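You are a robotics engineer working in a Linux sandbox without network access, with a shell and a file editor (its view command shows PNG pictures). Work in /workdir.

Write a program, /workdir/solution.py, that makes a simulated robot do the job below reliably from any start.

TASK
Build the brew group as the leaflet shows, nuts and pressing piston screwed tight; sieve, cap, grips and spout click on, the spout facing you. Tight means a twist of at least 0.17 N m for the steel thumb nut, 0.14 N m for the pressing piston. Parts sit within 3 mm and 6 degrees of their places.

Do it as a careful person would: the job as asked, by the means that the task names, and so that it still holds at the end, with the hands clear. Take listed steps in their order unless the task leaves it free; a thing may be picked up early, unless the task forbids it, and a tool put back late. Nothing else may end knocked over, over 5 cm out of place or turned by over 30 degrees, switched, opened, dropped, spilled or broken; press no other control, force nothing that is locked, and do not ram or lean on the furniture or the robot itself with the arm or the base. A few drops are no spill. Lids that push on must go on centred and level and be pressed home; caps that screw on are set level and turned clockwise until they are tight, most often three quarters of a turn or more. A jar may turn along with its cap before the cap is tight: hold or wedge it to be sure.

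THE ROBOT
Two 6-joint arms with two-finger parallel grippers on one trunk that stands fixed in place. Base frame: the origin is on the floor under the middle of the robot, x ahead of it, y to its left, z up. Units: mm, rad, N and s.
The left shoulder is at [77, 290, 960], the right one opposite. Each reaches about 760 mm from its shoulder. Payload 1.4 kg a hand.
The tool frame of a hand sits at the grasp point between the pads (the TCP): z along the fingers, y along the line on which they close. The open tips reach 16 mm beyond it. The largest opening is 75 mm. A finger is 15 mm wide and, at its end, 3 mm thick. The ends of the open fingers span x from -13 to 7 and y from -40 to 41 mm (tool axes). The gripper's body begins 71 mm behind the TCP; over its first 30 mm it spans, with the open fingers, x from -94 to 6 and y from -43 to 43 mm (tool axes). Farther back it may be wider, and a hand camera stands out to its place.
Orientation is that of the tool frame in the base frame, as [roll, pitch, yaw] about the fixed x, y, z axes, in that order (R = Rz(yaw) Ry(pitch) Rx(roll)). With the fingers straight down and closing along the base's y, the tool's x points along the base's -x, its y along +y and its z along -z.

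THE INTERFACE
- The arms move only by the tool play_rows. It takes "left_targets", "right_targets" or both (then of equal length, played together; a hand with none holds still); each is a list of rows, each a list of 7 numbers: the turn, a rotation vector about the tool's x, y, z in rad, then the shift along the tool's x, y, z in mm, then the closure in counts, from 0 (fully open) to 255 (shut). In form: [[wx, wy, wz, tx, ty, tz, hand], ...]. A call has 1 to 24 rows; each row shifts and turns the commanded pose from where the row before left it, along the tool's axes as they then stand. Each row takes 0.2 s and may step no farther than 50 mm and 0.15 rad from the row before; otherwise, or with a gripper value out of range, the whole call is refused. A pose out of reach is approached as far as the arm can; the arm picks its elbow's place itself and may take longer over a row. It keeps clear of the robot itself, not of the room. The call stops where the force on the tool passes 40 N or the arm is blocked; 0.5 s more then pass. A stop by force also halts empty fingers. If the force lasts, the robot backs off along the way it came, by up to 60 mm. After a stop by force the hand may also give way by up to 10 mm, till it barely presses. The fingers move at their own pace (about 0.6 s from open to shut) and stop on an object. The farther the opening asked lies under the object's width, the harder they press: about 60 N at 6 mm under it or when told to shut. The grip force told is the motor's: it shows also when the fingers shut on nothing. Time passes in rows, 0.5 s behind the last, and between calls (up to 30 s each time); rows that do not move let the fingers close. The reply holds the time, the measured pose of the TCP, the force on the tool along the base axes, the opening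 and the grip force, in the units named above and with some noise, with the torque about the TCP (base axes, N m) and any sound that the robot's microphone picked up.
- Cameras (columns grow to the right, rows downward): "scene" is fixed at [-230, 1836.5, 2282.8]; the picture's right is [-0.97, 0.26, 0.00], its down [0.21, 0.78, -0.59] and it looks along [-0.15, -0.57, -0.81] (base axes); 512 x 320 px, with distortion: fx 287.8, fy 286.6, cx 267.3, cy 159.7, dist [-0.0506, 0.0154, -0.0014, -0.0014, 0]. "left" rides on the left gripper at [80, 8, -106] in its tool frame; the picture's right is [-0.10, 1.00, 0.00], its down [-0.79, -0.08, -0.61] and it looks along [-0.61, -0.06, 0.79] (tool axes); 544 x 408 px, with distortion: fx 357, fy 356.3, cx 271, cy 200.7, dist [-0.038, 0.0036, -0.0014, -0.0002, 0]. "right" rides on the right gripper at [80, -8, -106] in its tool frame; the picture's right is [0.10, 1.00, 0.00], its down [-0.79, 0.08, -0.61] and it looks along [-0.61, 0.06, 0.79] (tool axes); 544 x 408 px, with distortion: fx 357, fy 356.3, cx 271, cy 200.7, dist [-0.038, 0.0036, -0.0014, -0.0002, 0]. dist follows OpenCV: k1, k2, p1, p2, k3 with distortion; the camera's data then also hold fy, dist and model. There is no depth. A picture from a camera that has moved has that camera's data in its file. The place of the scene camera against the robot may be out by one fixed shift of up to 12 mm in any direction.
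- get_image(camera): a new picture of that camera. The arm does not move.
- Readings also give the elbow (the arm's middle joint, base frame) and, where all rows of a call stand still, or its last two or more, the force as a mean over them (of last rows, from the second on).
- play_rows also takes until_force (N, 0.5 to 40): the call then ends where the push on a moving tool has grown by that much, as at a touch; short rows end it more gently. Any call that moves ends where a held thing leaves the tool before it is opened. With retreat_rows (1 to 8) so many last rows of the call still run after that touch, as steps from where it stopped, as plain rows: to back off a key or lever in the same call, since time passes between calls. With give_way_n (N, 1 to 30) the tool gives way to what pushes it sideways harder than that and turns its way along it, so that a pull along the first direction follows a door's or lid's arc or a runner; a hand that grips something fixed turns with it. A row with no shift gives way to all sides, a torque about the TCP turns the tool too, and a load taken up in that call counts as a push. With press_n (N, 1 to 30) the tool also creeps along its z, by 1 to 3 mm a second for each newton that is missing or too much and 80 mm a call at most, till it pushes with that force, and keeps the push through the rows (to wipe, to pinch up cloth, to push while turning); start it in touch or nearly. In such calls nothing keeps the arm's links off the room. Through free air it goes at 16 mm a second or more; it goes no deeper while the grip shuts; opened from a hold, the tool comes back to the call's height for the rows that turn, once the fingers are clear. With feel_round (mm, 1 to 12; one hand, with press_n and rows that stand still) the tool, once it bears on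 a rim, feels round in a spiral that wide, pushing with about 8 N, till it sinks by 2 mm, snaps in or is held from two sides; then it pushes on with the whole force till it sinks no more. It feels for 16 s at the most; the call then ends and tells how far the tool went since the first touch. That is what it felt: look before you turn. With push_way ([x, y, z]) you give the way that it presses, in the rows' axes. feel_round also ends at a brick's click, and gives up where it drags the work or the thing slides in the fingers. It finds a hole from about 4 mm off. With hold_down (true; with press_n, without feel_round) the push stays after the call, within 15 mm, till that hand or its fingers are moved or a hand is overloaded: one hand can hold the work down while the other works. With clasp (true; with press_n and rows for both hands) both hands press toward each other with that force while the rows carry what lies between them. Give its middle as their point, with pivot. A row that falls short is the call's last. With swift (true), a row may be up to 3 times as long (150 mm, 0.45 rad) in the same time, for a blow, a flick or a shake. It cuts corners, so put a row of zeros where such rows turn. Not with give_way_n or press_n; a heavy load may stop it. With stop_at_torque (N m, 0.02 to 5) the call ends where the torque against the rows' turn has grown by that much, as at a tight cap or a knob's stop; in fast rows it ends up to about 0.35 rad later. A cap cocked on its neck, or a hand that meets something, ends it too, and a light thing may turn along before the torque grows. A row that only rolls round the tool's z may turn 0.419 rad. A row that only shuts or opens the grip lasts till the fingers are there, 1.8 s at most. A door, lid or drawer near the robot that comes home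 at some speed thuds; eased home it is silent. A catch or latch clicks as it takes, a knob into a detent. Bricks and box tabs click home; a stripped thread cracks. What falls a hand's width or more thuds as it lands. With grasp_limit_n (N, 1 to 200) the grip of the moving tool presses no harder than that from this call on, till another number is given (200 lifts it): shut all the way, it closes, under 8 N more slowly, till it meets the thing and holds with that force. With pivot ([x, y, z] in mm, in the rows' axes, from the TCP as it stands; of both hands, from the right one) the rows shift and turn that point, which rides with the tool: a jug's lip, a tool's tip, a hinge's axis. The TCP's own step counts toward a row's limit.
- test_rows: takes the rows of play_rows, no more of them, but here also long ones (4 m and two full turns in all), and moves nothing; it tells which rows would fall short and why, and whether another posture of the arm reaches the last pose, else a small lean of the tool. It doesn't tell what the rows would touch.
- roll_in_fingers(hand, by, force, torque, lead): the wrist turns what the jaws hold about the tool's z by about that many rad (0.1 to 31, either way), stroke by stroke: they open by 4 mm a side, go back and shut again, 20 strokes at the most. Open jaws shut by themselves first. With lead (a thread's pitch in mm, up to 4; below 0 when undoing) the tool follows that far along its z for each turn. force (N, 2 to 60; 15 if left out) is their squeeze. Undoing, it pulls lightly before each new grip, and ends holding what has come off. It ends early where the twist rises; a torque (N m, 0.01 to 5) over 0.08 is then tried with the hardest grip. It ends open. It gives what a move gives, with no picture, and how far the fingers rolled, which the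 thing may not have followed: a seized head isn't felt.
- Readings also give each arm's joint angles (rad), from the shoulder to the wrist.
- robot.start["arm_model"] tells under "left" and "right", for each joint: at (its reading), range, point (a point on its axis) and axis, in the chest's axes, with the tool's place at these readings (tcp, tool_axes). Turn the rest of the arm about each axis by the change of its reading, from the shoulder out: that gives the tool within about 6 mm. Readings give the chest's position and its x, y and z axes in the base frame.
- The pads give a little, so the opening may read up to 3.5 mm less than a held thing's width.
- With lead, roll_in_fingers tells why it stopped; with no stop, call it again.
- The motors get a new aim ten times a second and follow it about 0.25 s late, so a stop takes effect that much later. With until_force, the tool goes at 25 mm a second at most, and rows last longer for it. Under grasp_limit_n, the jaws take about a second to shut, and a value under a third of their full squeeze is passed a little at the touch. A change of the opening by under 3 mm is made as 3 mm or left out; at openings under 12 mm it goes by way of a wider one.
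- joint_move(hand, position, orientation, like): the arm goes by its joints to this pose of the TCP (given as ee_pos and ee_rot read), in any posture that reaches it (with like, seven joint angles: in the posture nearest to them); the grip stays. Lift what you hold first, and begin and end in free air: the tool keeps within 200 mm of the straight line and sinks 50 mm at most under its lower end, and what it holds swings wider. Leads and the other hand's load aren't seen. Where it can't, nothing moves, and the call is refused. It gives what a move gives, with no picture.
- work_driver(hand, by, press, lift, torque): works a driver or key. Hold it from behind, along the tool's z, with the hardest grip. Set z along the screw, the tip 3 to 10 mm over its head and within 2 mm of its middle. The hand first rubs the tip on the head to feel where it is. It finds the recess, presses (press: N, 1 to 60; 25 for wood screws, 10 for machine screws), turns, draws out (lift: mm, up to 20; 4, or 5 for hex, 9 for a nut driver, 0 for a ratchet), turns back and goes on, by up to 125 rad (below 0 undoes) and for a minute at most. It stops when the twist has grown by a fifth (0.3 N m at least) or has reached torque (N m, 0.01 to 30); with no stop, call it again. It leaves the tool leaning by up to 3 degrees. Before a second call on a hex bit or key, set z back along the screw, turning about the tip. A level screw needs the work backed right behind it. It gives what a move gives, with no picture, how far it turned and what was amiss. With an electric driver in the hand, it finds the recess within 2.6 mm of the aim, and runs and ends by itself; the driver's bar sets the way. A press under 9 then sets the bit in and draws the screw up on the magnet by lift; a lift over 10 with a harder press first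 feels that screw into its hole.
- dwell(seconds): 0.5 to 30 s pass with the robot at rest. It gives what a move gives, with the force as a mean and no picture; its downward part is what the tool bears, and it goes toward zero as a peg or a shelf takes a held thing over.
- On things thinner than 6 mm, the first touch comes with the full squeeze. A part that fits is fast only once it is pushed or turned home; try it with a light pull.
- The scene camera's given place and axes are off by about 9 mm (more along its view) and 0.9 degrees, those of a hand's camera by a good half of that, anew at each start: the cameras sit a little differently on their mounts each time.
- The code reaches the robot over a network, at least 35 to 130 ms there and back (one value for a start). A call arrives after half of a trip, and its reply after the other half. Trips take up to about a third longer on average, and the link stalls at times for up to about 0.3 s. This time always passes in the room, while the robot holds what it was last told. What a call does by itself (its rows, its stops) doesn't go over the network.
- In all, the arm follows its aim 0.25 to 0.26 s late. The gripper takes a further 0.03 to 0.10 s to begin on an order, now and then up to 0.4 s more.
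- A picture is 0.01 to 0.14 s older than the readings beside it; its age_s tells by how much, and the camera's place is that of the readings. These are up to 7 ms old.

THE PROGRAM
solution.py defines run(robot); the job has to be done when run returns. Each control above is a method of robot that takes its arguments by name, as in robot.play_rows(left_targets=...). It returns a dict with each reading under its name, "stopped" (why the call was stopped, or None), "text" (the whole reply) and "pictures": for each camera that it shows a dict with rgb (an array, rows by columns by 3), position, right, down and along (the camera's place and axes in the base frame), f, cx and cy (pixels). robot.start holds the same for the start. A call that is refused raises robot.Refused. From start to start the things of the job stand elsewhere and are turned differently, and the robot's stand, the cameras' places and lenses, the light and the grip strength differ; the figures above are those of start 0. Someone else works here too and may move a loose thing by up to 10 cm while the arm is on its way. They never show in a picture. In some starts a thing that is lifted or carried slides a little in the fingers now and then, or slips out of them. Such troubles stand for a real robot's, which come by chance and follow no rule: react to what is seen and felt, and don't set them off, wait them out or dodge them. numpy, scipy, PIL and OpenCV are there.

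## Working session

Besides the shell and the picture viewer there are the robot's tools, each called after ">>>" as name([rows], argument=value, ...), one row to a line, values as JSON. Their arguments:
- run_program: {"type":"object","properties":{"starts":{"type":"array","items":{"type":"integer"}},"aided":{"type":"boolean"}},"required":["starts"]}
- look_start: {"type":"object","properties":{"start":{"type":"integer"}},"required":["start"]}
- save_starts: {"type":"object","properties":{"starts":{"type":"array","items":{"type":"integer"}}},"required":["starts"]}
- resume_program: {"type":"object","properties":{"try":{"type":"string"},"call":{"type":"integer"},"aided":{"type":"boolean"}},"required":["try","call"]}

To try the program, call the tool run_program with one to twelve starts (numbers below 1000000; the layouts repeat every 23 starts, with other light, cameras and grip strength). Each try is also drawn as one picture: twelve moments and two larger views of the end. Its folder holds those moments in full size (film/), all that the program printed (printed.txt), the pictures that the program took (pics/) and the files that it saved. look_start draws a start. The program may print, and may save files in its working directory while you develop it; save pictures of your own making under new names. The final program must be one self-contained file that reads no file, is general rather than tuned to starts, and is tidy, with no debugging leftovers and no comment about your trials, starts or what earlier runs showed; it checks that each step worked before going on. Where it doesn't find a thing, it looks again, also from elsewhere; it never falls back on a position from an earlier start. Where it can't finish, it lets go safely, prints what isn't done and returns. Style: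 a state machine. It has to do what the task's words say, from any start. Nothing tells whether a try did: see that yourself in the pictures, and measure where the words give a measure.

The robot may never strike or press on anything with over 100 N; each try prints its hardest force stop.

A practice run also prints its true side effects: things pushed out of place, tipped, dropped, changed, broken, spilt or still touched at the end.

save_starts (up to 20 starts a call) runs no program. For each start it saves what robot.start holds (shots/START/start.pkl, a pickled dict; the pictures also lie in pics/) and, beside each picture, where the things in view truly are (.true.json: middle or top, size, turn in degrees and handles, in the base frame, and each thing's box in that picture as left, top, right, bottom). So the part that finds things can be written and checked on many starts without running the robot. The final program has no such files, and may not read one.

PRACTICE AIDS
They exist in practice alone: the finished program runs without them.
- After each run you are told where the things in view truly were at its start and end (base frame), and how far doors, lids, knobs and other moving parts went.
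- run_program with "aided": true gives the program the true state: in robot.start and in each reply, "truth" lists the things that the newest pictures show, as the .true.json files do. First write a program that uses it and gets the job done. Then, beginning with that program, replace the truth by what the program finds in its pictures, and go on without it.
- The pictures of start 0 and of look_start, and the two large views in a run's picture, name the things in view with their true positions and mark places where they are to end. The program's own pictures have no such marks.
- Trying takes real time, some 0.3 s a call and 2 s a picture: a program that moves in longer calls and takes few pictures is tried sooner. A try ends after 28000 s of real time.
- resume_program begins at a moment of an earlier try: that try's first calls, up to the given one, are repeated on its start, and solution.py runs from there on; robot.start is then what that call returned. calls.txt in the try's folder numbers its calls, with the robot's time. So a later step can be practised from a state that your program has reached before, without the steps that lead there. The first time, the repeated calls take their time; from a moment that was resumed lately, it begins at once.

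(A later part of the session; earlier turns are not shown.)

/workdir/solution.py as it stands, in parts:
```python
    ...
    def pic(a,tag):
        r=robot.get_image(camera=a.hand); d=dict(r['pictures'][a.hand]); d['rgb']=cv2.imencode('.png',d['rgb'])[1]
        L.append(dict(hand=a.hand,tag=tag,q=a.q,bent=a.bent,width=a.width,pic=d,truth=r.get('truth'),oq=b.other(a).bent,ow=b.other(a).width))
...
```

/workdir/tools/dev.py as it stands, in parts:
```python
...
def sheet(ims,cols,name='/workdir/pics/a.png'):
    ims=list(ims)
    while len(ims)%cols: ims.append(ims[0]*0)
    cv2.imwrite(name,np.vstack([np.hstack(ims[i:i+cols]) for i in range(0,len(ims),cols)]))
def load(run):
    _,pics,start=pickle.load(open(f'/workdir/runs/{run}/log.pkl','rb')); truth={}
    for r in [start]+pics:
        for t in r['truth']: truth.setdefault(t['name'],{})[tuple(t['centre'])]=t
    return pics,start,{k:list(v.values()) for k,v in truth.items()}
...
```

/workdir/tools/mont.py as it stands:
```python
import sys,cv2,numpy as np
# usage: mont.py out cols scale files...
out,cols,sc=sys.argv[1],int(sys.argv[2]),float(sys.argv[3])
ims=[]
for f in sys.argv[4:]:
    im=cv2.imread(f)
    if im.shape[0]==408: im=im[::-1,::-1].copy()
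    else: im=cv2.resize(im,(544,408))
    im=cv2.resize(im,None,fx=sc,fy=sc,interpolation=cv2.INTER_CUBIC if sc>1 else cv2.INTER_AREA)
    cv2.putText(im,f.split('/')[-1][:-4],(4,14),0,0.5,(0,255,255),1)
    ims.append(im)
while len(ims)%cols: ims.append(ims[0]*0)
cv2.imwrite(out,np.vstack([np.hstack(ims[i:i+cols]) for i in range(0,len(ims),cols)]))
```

>>> run_program(starts=[0,1,2,3,4,5,6,7,8,9], aided=true)

```text
start 0: the program ran to its end; ended at 96 s after 70 calls; force stops 0; side effects: none; picture: runs/014_start0/film.png
truly, at the start (base frame, mm): brew group base middle [516.0, 55.0, 810.0], turned 93.0 degrees; ejector piston middle [293.0, 207.0, 770.0], turned 35.0 degrees; locking pin middle [341.0, 305.0, 755.0], turned -91.0 degrees; piston ring middle [332.0, 370.0, 758.0], turned -91.0 degrees; brew cylinder middle [430.0, 256.0, 770.0], turned 85.0 degrees; long spring middle [422.0, 364.0, 777.0], turned -91.0 degrees; side frame middle [527.0, 358.0, 801.0], turned -91.0 degrees; long spring middle [422.0, 424.0, 777.0], turned -91.0 degrees; side frame middle [526.0, 268.0, 801.0], turned -91.0 degrees; head plate middle [594.0, -229.0, 754.0], turned -75.0 degrees; valve plunger middle [348.0, -74.0, 746.0], turned -172.0 degrees; coffee sieve middle [333.0, 440.0, 758.0], turned -91.0 degrees; steel thumb nut middle [425.0, -163.0, 755.0], turned 60.0 degrees; steel thumb nut middle [497.0, -141.0, 755.0], turned -100.0 degrees; pressing piston middle [443.0, -299.0, 778.0], turned -153.0 degrees; valve cap middle [379.0, -335.0, 760.0], turned -162.0 degrees
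truly, at the end (base frame, mm): brew group base middle [516.0, 55.0, 810.0], turned 93.0 degrees; ejector piston middle [293.0, 207.0, 770.0], turned 35.0 degrees; brew cylinder middle [430.0, 256.0, 770.0], turned 85.0 degrees; side frame middle [527.0, 358.0, 801.0], turned -91.0 degrees; side frame middle [526.0, 268.0, 801.0], turned -91.0 degrees; head plate middle [594.0, -229.0, 754.0], turned -75.0 degrees; coffee sieve middle [333.0, 440.0, 758.0], turned -91.0 degrees; steel thumb nut middle [425.0, -163.0, 755.0], turned 60.0 degrees; steel thumb nut middle [497.0, -141.0, 755.0], turned -100.0 degrees; pressing piston middle [443.0, -299.0, 778.0], turned -153.0 degrees; valve cap middle [379.0, -335.0, 760.0], turned -162.0 degrees; coffee spout middle [373.0, -212.0, 757.0], turned 85.0 degrees; release grip middle [289.0, -182.0, 753.0], turned -43.0 degrees; release grip middle [443.0, -80.0, 752.0], turned -48.0 degrees; brew group parts board middle [436.0, 339.0, 755.0], turned -91.0 degrees; brew group fittings board middle [441.0, -225.0, 748.0], turned -90.0 degrees

start 1: the program ran to its end; ended at 94 s after 70 calls; force stops 0; side effects: none; picture: runs/014_start1/film.png
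truly, at the start (base frame, mm): brew group base middle [570.0, 60.0, 810.0], turned -83.0 degrees; ejector piston middle [414.0, 240.0, 770.0], turned 176.0 degrees; locking pin middle [346.0, 317.0, 755.0], turned 102.0 degrees; piston ring middle [369.0, 368.0, 758.0], turned -91.0 degrees; brew cylinder middle [488.0, 246.0, 770.0], turned 91.0 degrees; long spring middle [459.0, 362.0, 777.0], turned -91.0 degrees; side frame middle [564.0, 356.0, 801.0], turned -91.0 degrees; long spring middle [460.0, 422.0, 777.0], turned -91.0 degrees; side frame middle [563.0, 266.0, 801.0], turned -91.0 degrees; head plate middle [626.0, -251.0, 759.0], turned -103.0 degrees; valve plunger middle [516.0, -364.0, 763.0], turned 3.0 degrees; coffee sieve middle [370.0, 438.0, 758.0], turned -91.0 degrees; steel thumb nut middle [535.0, -172.0, 755.0], turned -14.0 degrees; steel thumb nut middle [557.0, -112.0, 755.0], turned -163.0 degrees; pressing piston middle [509.0, -309.0, 778.0], turned -23.0 degrees; valve cap middle [401.0, -51.0, 752.0], turned 144.0 degrees
truly, at the end (base frame, mm): brew group base middle [570.0, 60.0, 810.0], turned -83.0 degrees; locking pin middle [346.0, 317.0, 755.0], turned 102.0 degrees; piston ring middle [369.0, 368.0, 758.0], turned -91.0 degrees; brew cylinder middle [488.0, 246.0, 770.0], turned 91.0 degrees; side frame middle [563.0, 266.0, 801.0], turned -91.0 degrees; head plate middle [626.0, -251.0, 759.0], turned -103.0 degrees; valve plunger middle [516.0, -364.0, 763.0], turned 3.0 degrees; coffee sieve middle [370.0, 438.0, 758.0], turned -91.0 degrees; steel thumb nut middle [535.0, -172.0, 755.0], turned -14.0 degrees; steel thumb nut middle [557.0, -112.0, 755.0], turned -163.0 degrees; pressing piston middle [509.0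, -309.0, 778.0], turned -23.0 degrees; valve cap middle [401.0, -51.0, 752.0], turned 144.0 degrees; coffee spout middle [442.0, -363.0, 757.0], turned -59.0 degrees; release grip middle [357.0, -327.0, 755.0], turned 148.0 degrees; release grip middle [436.0, -104.0, 752.0], turned 37.0 degrees; brew group parts board middle [474.0, 336.0, 755.0], turned -91.0 degrees

start 2: the program ran to its end; ended at 97 s after 70 calls; force stops 0; side effects: none; picture: runs/014_start2/film.png
truly, at the start (base frame, mm): brew group base middle [544.0, 133.0, 810.0], turned -7.0 degrees; ejector piston middle [560.0, 503.0, 770.0], turned -165.0 degrees; locking pin middle [369.0, 316.0, 755.0], turned -50.0 degrees; piston ring middle [385.0, 390.0, 758.0], turned -85.0 degrees; brew cylinder middle [486.0, 277.0, 770.0], turned 84.0 degrees; side frame middle [580.0, 395.0, 801.0], turned -85.0 degrees; long spring middle [470.0, 452.0, 777.0], turned -85.0 degrees; side frame middle [587.0, 306.0, 801.0], turned -85.0 degrees; head plate middle [587.0, -111.0, 763.0], turned -72.0 degrees; valve plunger middle [435.0, -83.0, 763.0], turned -96.0 degrees; coffee sieve middle [379.0, 460.0, 758.0], turned -85.0 degrees; steel thumb nut middle [483.0, -115.0, 755.0], turned 86.0 degrees; steel thumb nut middle [494.0, -173.0, 755.0], turned 72.0 degrees; pressing piston middle [491.0, -224.0, 778.0], turned -96.0 degrees; valve cap middle [359.0, -128.0, 760.0], turned -119.0 degrees; coffee spout middle [353.0, -276.0, 757.0], turned 66.0 degrees
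truly, at the end (base frame, mm): brew group base middle [544.0, 133.0, 810.0], turned -7.0 degrees; brew cylinder middle [486.0, 277.0, 770.0], turned 84.0 degrees; side frame middle [580.0, 395.0, 801.0], turned -85.0 degrees; side frame middle [587.0, 306.0, 801.0], turned -85.0 degrees; head plate middle [587.0, -111.0, 763.0], turned -72.0 degrees; steel thumb nut middle [483.0, -115.0, 755.0], turned 86.0 degrees; steel thumb nut middle [494.0, -173.0, 755.0], turned 72.0 degrees; pressing piston middle [491.0, -224.0, 778.0], turned -96.0 degrees; valve cap middle [359.0, -128.0, 760.0], turned -119.0 degrees; coffee spout middle [353.0, -276.0, 757.0], turned 66.0 degrees; release grip middle [464.0, -306.0, 755.0], turned 111.0 degrees; release grip middle [423.0, -272.0, 755.0], turned 137.0 degrees; brew group parts board middle [492.0, 368.0, 755.0], turned -85.0 degrees; brew group fittings board middle [485.0, -188.0, 748.0], turned -96.0 degrees; panel dial rack middle [621.0, 605.0, 749.0], turned -90.0 degrees

start 3: the program ran to its end; ended at 100 s after 70 calls; force stops 0; side effects: none; picture: runs/014_start3/film.png
truly, at the start (base frame, mm): brew group base middle [511.0, 91.0, 810.0], turned -168.0 degrees; ejector piston middle [334.0, 336.0, 762.0], turned 108.0 degrees; locking pin middle [513.0, 503.0, 755.0], turned 63.0 degrees; piston ring middle [386.0, 405.0, 758.0], turned -90.0 degrees; brew cylinder middle [495.0, 274.0, 770.0], turned -95.0 degrees; long spring middle [476.0, 400.0, 777.0], turned -90.0 degrees; side frame middle [581.0, 395.0, 801.0], turned -90.0 degrees; long spring middle [476.0, 460.0, 777.0], turned -90.0 degrees; side frame middle [581.0, 305.0, 801.0], turned -90.0 degrees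; head plate middle [609.0, -97.0, 761.0], turned -31.0 degrees; valve plunger middle [384.0, -181.0, 763.0], turned -20.0 degrees; coffee sieve middle [386.0, 475.0, 758.0], turned -90.0 degrees; steel thumb nut middle [471.0, -66.0, 755.0], turned -19.0 degrees; steel thumb nut middle [501.0, -125.0, 755.0], turned -89.0 degrees; valve cap middle [385.0, -233.0, 760.0], turned -75.0 degrees; coffee spout middle [372.0, -22.0, 746.0], turned -179.0 degrees
truly, at the end (base frame, mm): brew group base middle [511.0, 91.0, 810.0], turned -168.0 degrees; ejector piston middle [334.0, 336.0, 762.0], turned 108.0 degrees; brew cylinder middle [495.0, 274.0, 770.0], turned -95.0 degrees; side frame middle [581.0, 395.0, 801.0], turned -90.0 degrees; side frame middle [581.0, 305.0, 801.0], turned -90.0 degrees; head plate middle [609.0, -97.0, 761.0], turned -31.0 degrees; valve plunger middle [384.0, -181.0, 763.0], turned -20.0 degrees; coffee sieve middle [386.0, 475.0, 758.0], turned -90.0 degrees; steel thumb nut middle [471.0, -66.0, 755.0], turned -19.0 degrees; steel thumb nut middle [501.0, -125.0, 755.0], turned -89.0 degrees; pressing piston middle [534.0, -266.0, 778.0], turned -128.0 degrees; valve cap middle [385.0, -233.0, 760.0], turned -75.0 degrees; release grip middle [366.0, -153.0, 755.0], turned -90.0 degrees; brew group parts board middle [491.0, 375.0, 755.0], turned -90.0 degrees; brew group fittings board middle [492.0, -166.0, 748.0], turned -89.0 degrees; panel dial rack middle [621.0, 605.0, 749.0], turned -90.0 degrees

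start 4: the program ran to its end; ended at 99 s after 70 calls; force stops 0; side effects: none; picture: runs/014_start4/film.png
truly, at the start (base frame, mm): brew group base middle [500.0, 126.0, 810.0], turned 166.0 degrees; ejector piston middle [336.0, 258.0, 770.0], turned 15.0 degrees; locking pin middle [381.0, 345.0, 755.0], turned -92.0 degrees; piston ring middle [373.0, 410.0, 758.0], turned -92.0 degrees; brew cylinder middle [484.0, 310.0, 770.0], turned -78.0 degrees; long spring middle [463.0, 402.0, 777.0], turned -92.0 degrees; side frame middle [567.0, 394.0, 801.0], turned -92.0 degrees; long spring middle [464.0, 462.0, 777.0], turned -92.0 degrees; side frame middle [565.0, 304.0, 801.0], turned -92.0 degrees; head plate middle [583.0, -81.0, 761.0], turned 178.0 degrees; valve plunger middle [406.0, -239.0, 763.0], turned 42.0 degrees; coffee sieve middle [375.0, 480.0, 758.0], turned -92.0 degrees; steel thumb nut middle [481.0, -109.0, 755.0], turned -90.0 degrees; steel thumb nut middle [494.0, -170.0, 755.0], turned 0.0 degrees; valve cap middle [432.0, -184.0, 760.0], turned 27.0 degrees; release grip middle [363.0, -199.0, 755.0], turned 11.0 degrees
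truly, at the end (base frame, mm): brew group base middle [500.0, 126.0, 810.0], turned 166.0 degrees; ejector piston middle [336.0, 258.0, 770.0], turned 15.0 degrees; brew cylinder middle [484.0, 310.0, 770.0], turned -78.0 degrees; long spring middle [463.0, 402.0, 777.0], turned -92.0 degrees; side frame middle [567.0, 394.0, 801.0], turned -92.0 degrees; side frame middle [565.0, 304.0, 801.0], turned -92.0 degrees; head plate middle [583.0, -81.0, 761.0], turned 178.0 degrees; valve plunger middle [406.0, -239.0, 763.0], turned 42.0 degrees; coffee sieve middle [375.0, 480.0, 758.0], turned -92.0 degrees; steel thumb nut middle [481.0, -109.0, 755.0], turned -90.0 degrees; steel thumb nut middle [494.0, -170.0, 755.0], turned 0.0 degrees; pressing piston middle [571.0, -270.0, 778.0], turned -109.0 degrees; valve cap middle [432.0, -184.0, 760.0], turned 27.0 degrees; coffee spout middle [500.0, -296.0, 757.0], turned -87.0 degrees; release grip middle [363.0, -199.0, 755.0], turned 11.0 degrees; brew group parts board middle [477.0, 377.0, 755.0], turned -92.0 degrees

start 5: the program ran to its end; ended at 102 s after 70 calls; force stops 0; side effects: none; picture: runs/014_start5/film.png
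truly, at the start (base frame, mm): brew group base middle [521.0, 151.0, 810.0], turned 50.0 degrees; ejector piston middle [357.0, 306.0, 770.0], turned -29.0 degrees; locking pin middle [319.0, 390.0, 755.0], turned -22.0 degrees; piston ring middle [336.0, 455.0, 758.0], turned -90.0 degrees; brew cylinder middle [426.0, 355.0, 770.0], turned -90.0 degrees; long spring middle [426.0, 450.0, 777.0], turned -90.0 degrees; side frame middle [531.0, 445.0, 801.0], turned -90.0 degrees; side frame middle [531.0, 355.0, 801.0], turned -90.0 degrees; head plate middle [541.0, -90.0, 763.0], turned -90.0 degrees; valve plunger middle [360.0, -64.0, 763.0], turned 105.0 degrees; steel thumb nut middle [436.0, -22.0, 755.0], turned -70.0 degrees; pressing piston middle [422.0, -231.0, 778.0], turned 161.0 degrees; valve cap middle [267.0, -75.0, 750.0], turned -167.0 degrees; coffee spout middle [308.0, -179.0, 757.0], turned 64.0 degrees; release grip middle [305.0, 19.0, 753.0], turned -4.0 degrees; release grip middle [312.0, -144.0, 755.0], turned -88.0 degrees
truly, at the end (base frame, mm): brew group base middle [521.0, 151.0, 810.0], turned 50.0 degrees; ejector piston middle [357.0, 306.0, 770.0], turned -29.0 degrees; brew cylinder middle [426.0, 355.0, 770.0], turned -90.0 degrees; side frame middle [531.0, 445.0, 801.0], turned -90.0 degrees; side frame middle [531.0, 355.0, 801.0], turned -90.0 degrees; head plate middle [541.0, -90.0, 763.0], turned -90.0 degrees; steel thumb nut middle [456.0, -117.0, 755.0], turned -108.0 degrees; pressing piston middle [422.0, -231.0, 778.0], turned 161.0 degrees; coffee spout middle [308.0, -179.0, 757.0], turned 64.0 degrees; release grip middle [312.0, -144.0, 755.0], turned -88.0 degrees; brew group parts board middle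 [441.0, 425.0, 755.0], turned -90.0 degrees; brew group fittings board middle [441.0, -125.0, 748.0], turned -90.0 degrees; trim ring middle [531.0, 690.0, 758.0], turned -90.0 degrees; panel dial rack middle [571.0, 655.0, 749.0], turned -90.0 degrees; display bezel middle [619.0, 655.0, 753.0], turned -90.0 degrees

start 6: the program ran to its end; ended at 99 s after 70 calls; force stops 0; side effects: none; picture: runs/014_start6/film.png
truly, at the start (base frame, mm): brew group base middle [590.0, 129.0, 810.0], turned 165.0 degrees; ejector piston middle [371.0, 357.0, 770.0], turned 175.0 degrees; locking pin middle [518.0, 552.0, 755.0], turned 107.0 degrees; piston ring middle [358.0, 448.0, 758.0], turned -84.0 degrees; brew cylinder middle [468.0, 345.0, 770.0], turned -27.0 degrees; long spring middle [448.0, 452.0, 777.0], turned -84.0 degrees; side frame middle [553.0, 459.0, 801.0], turned -84.0 degrees; long spring middle [442.0, 512.0, 777.0], turned -84.0 degrees; side frame middle [562.0, 369.0, 801.0], turned -84.0 degrees; head plate middle [592.0, -90.0, 763.0], turned -89.0 degrees; valve plunger middle [382.0, -193.0, 763.0], turned 89.0 degrees; coffee sieve middle [351.0, 518.0, 758.0], turned -84.0 degrees; steel thumb nut middle [479.0, -36.0, 755.0], turned -5.0 degrees; steel thumb nut middle [502.0, -87.0, 755.0], turned -89.0 degrees; pressing piston middle [488.0, -226.0, 778.0], turned 109.0 degrees; valve cap middle [422.0, -190.0, 760.0], turned 144.0 degrees
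truly, at the end (base frame, mm): brew group base middle [590.0, 129.0, 810.0], turned 165.0 degrees; brew cylinder middle [468.0, 345.0, 770.0], turned -27.0 degrees; side frame middle [553.0, 459.0, 801.0], turned -84.0 degrees; side frame middle [562.0, 369.0, 801.0], turned -84.0 degrees; head plate middle [592.0, -90.0, 763.0], turned -89.0 degrees; valve plunger middle [382.0, -193.0, 763.0], turned 89.0 degrees; steel thumb nut middle [479.0, -36.0, 755.0], turned -5.0 degrees; steel thumb nut middle [502.0, -87.0, 755.0], turned -89.0 degrees; pressing piston middle [488.0, -226.0, 778.0], turned 109.0 degrees; valve cap middle [422.0, -190.0, 760.0], turned 144.0 degrees; coffee spout middle [335.0, -136.0, 746.0], turned -90.0 degrees; release grip middle [410.0, -234.0, 755.0], turned 79.0 degrees; brew group parts board middle [466.0, 429.0, 755.0], turned -84.0 degrees; brew group fittings board middle [493.0, -127.0, 748.0], turned -89.0 degrees

start 7: the program ran to its end; ended at 97 s after 70 calls; force stops 0; side effects: none; picture: runs/014_start7/film.png
truly, at the start (base frame, mm): brew group base middle [507.0, 104.0, 810.0], turned 5.0 degrees; ejector piston middle [338.0, 268.0, 762.0], turned -123.0 degrees; locking pin middle [670.0, 256.0, 747.0], turned -164.0 degrees; piston ring middle [386.0, 405.0, 758.0], turned -90.0 degrees; brew cylinder middle [476.0, 305.0, 770.0], turned -90.0 degrees; long spring middle [476.0, 400.0, 777.0], turned -90.0 degrees; side frame middle [581.0, 395.0, 801.0], turned -90.0 degrees; long spring middle [476.0, 460.0, 777.0], turned -90.0 degrees; side frame middle [581.0, 305.0, 801.0], turned -90.0 degrees; head plate middle [591.0, -140.0, 763.0], turned -90.0 degrees; valve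 plunger middle [358.0, -105.0, 763.0], turned 58.0 degrees; steel thumb nut middle [532.0, -53.0, 755.0], turned 42.0 degrees; steel thumb nut middle [524.0, -153.0, 755.0], turned 31.0 degrees; pressing piston middle [501.0, -210.0, 778.0], turned -90.0 degrees; valve cap middle [442.0, -196.0, 760.0], turned 136.0 degrees; release grip middle [550.0, -285.0, 755.0], turned 162.0 degrees
truly, at the end (base frame, mm): brew group base middle [507.0, 104.0, 810.0], turned 5.0 degrees; ejector piston middle [338.0, 268.0, 762.0], turned -123.0 degrees; locking pin middle [670.0, 256.0, 747.0], turned -164.0 degrees; brew cylinder middle [476.0, 305.0, 770.0], turned -90.0 degrees; side frame middle [581.0, 395.0, 801.0], turned -90.0 degrees; side frame middle [581.0, 305.0, 801.0], turned -90.0 degrees; head plate middle [591.0, -140.0, 763.0], turned -90.0 degrees; valve plunger middle [358.0, -105.0, 763.0], turned 58.0 degrees; steel thumb nut middle [532.0, -53.0, 755.0], turned 42.0 degrees; steel thumb nut middle [524.0, -153.0, 755.0], turned 31.0 degrees; pressing piston middle [501.0, -210.0, 778.0], turned -90.0 degrees; valve cap middle [442.0, -196.0, 760.0], turned 136.0 degrees; coffee spout middle [647.0, -165.0, 749.0], turned 165.0 degrees; release grip middle [550.0, -285.0, 755.0], turned 162.0 degrees; brew group parts board middle [491.0, 375.0, 755.0], turned -90.0 degrees; brew group fittings board middle [491.0, -175.0, 748.0], turned -90.0 degrees

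start 8: the program ran to its end; ended at 98 s after 70 calls; force stops 0; side effects: none; picture: runs/014_start8/film.png
truly, at the start (base frame, mm): brew group base middle [557.0, 31.0, 810.0], turned -94.0 degrees; ejector piston middle [369.0, 239.0, 770.0], turned 165.0 degrees; locking pin middle [611.0, 178.0, 747.0], turned 93.0 degrees; piston ring middle [386.0, 355.0, 758.0], turned -90.0 degrees; brew cylinder middle [510.0, 279.0, 770.0], turned -84.0 degrees; side frame middle [581.0, 345.0, 801.0], turned -90.0 degrees; long spring middle [476.0, 410.0, 777.0], turned -90.0 degrees; side frame middle [581.0, 255.0, 801.0], turned -90.0 degrees; head plate middle [634.0, -164.0, 759.0], turned -67.0 degrees; coffee sieve middle [386.0, 425.0, 758.0], turned -90.0 degrees; steel thumb nut middle [510.0, -146.0, 755.0], turned 81.0 degrees; pressing piston middle [465.0, -327.0, 778.0], turned 115.0 degrees; valve cap middle [390.0, -325.0, 760.0], turned 149.0 degrees; coffee spout middle [425.0, -170.0, 757.0], turned 70.0 degrees; release grip middle [327.0, -246.0, 747.0], turned 11.0 degrees; brew group parts board middle [491.0, 325.0, 755.0], turned -90.0 degrees
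truly, at the end (base frame, mm): brew group base middle [557.0, 31.0, 810.0], turned -94.0 degrees; ejector piston middle [369.0, 239.0, 770.0], turned 165.0 degrees; locking pin middle [611.0, 178.0, 747.0], turned 93.0 degrees; brew cylinder middle [510.0, 279.0, 770.0], turned -84.0 degrees; side frame middle [581.0, 345.0, 801.0], turned -90.0 degrees; side frame middle [581.0, 255.0, 801.0], turned -90.0 degrees; head plate middle [634.0, -164.0, 759.0], turned -67.0 degrees; valve plunger middle [608.0, -268.0, 763.0], turned 114.0 degrees; coffee sieve middle [386.0, 425.0, 758.0], turned -90.0 degrees; steel thumb nut middle [510.0, -146.0, 755.0], turned 81.0 degrees; steel thumb nut middle [501.0, -185.0, 755.0], turned -90.0 degrees; pressing piston middle [465.0, -327.0, 778.0], turned 115.0 degrees; valve cap middle [390.0, -325.0, 760.0], turned 149.0 degrees; coffee spout middle [425.0, -170.0, 757.0], turned 70.0 degrees; release grip middle [327.0, -246.0, 747.0], turned 11.0 degrees; brew group parts board middle [491.0, 325.0, 755.0], turned -90.0 degrees

start 9: the program ran to its end; ended at 98 s after 70 calls; force stops 0; side effects: none; picture: runs/014_start9/film.png
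truly, at the start (base frame, mm): brew group base middle [498.0, 22.0, 810.0], turned 4.0 degrees; ejector piston middle [325.0, 537.0, 754.0], turned -45.0 degrees; locking pin middle [411.0, 406.0, 755.0], turned 61.0 degrees; piston ring middle [297.0, 297.0, 758.0], turned -85.0 degrees; brew cylinder middle [399.0, 173.0, 770.0], turned 7.0 degrees; long spring middle [387.0, 299.0, 777.0], turned -85.0 degrees; side frame middle [492.0, 303.0, 801.0], turned -85.0 degrees; long spring middle [383.0, 359.0, 777.0], turned -85.0 degrees; side frame middle [500.0, 213.0, 801.0], turned -85.0 degrees; head plate middle [561.0, -241.0, 763.0], turned -106.0 degrees; valve plunger middle [303.0, -254.0, 763.0], turned 143.0 degrees; coffee sieve middle [292.0, 367.0, 758.0], turned -85.0 degrees; steel thumb nut middle [439.0, -290.0, 755.0], turned -144.0 degrees; steel thumb nut middle [440.0, -245.0, 755.0], turned -1.0 degrees; pressing piston middle [494.0, -370.0, 778.0], turned -174.0 degrees; valve cap middle [359.0, -396.0, 760.0], turned 31.0 degrees
truly, at the end (base frame, mm): brew group base middle [498.0, 22.0, 810.0], turned 4.0 degrees; ejector piston middle [325.0, 537.0, 754.0], turned -45.0 degrees; brew cylinder middle [399.0, 173.0, 770.0], turned 7.0 degrees; long spring middle [387.0, 299.0, 777.0], turned -85.0 degrees; side frame middle [492.0, 303.0, 801.0], turned -85.0 degrees; long spring middle [383.0, 359.0, 777.0], turned -85.0 degrees; side frame middle [500.0, 213.0, 801.0], turned -85.0 degrees; head plate middle [561.0, -241.0, 763.0], turned -106.0 degrees; valve plunger middle [303.0, -254.0, 763.0], turned 143.0 degrees; coffee sieve middle [292.0, 367.0, 758.0], turned -85.0 degrees; steel thumb nut middle [439.0, -290.0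, 755.0], turned -144.0 degrees; steel thumb nut middle [440.0, -245.0, 755.0], turned -1.0 degrees; pressing piston middle [494.0, -370.0, 778.0], turned -174.0 degrees; valve cap middle [359.0, -396.0, 760.0], turned 31.0 degrees; coffee spout middle [449.0, -116.0, 746.0], turned -174.0 degrees; release grip middle [363.0, -134.0, 753.0], turned -170.0 degrees
```

```bash
cd /workdir; cat runs/014*/out.txt; python3 tools/mont.py pics/a.png 6 0.55 $(ls runs/014_start5/pics/*.png | tail -30)
```

```text
(no output)
```

View /workdir/pics/a.png

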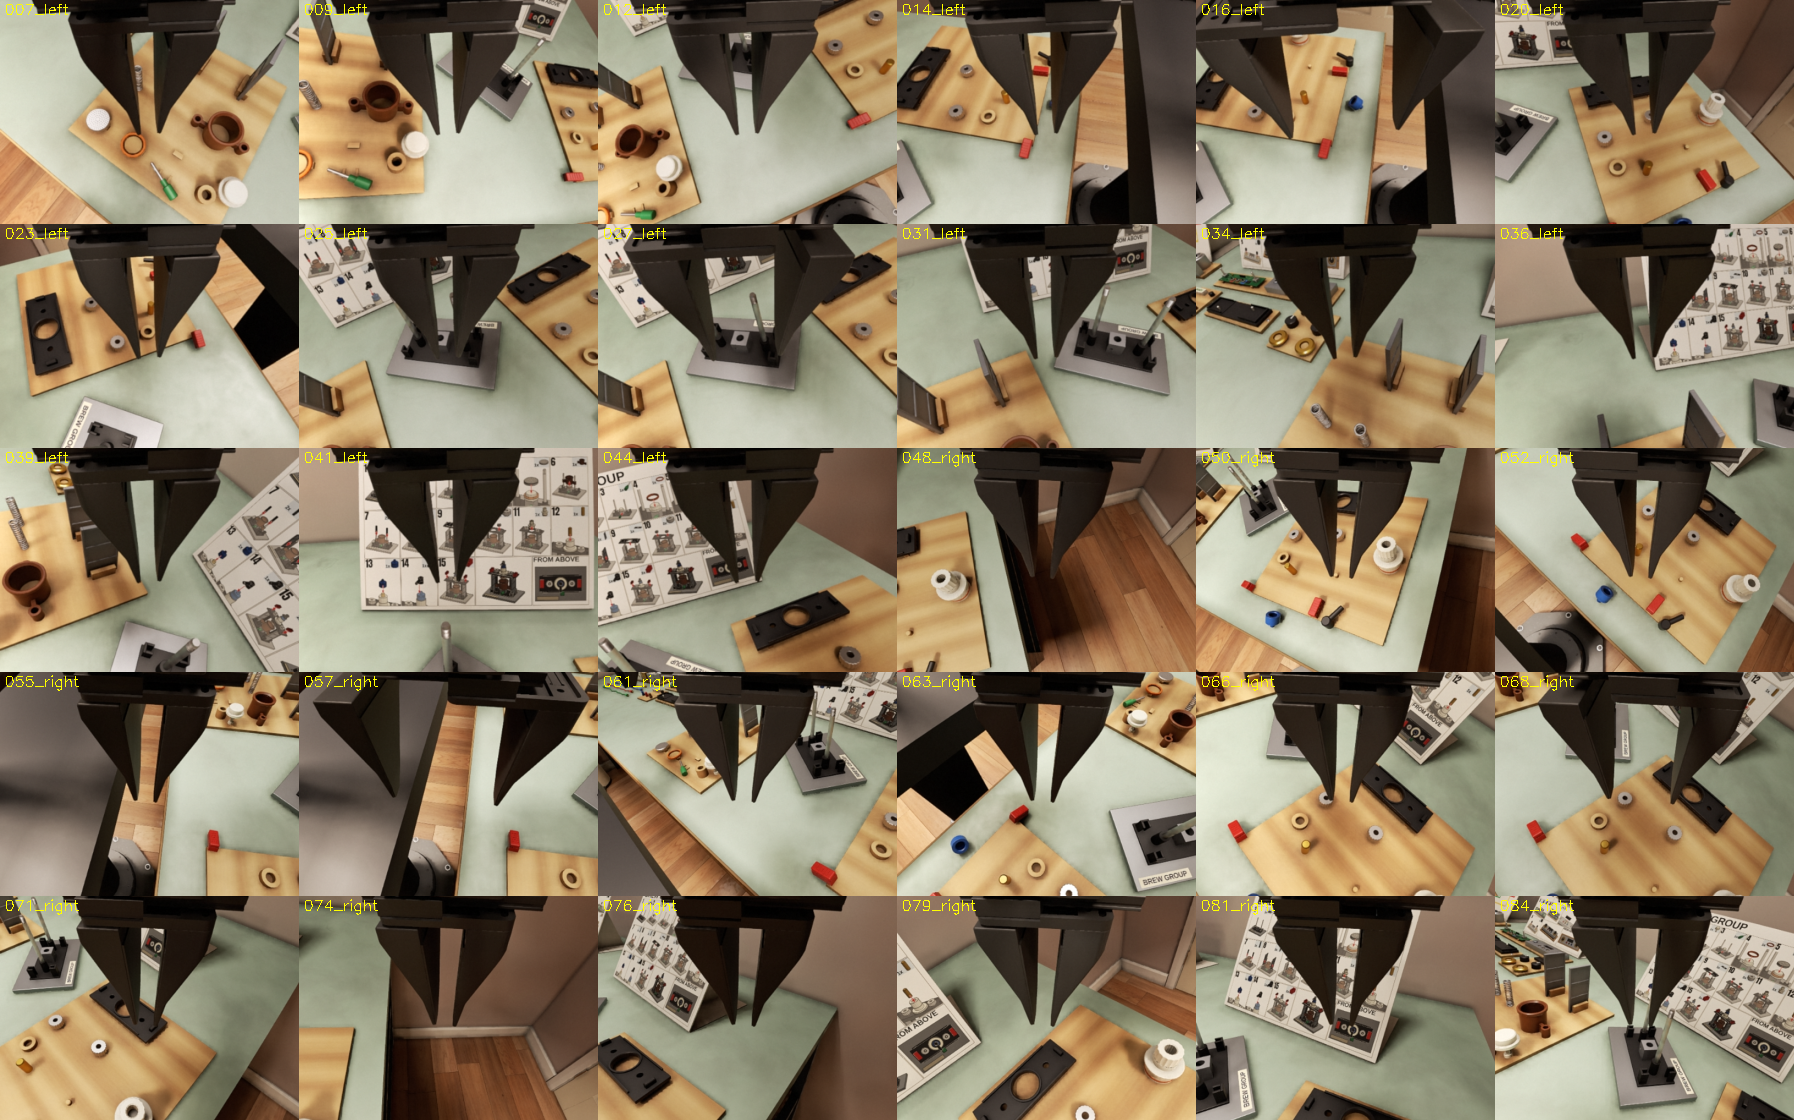

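```bash
cd /workdir
cat > fitm/col0.py <<'E'
import sys; sys.path.insert(0,'/workdir/tools')
from dev import *
ims=[]
for s in range(10):
    L=pickle.load(open(f'/workdir/runs/014_start{s}/S.pkl','rb'))
    for h in HANDS:
        P=np.concatenate([cv2.blur(cv2.imdecode(r['pic']['rgb'],1).astype(np.float32),(3,3))[:230:3,::3].reshape(-1,3) for r in L if r['hand']==h])
        P=np.log(P[P.mean(1)>40]+8); u,v=P[:,0]-P[:,1],P[:,2]-P[:,1]
        H=np.histogram2d(v,u,(130,90),[[-1,.3],[-.3,.6]])[0]; im=cv2.resize((255*(H/H.max())**.4).astype(np.uint8),None,fx=2,fy=2)
        im[200,::4]=255; im[::4,60]=255; ims.append(im)
sheet(ims,10)
E
python3 fitm/col0.py
```

```text
(no output)
```

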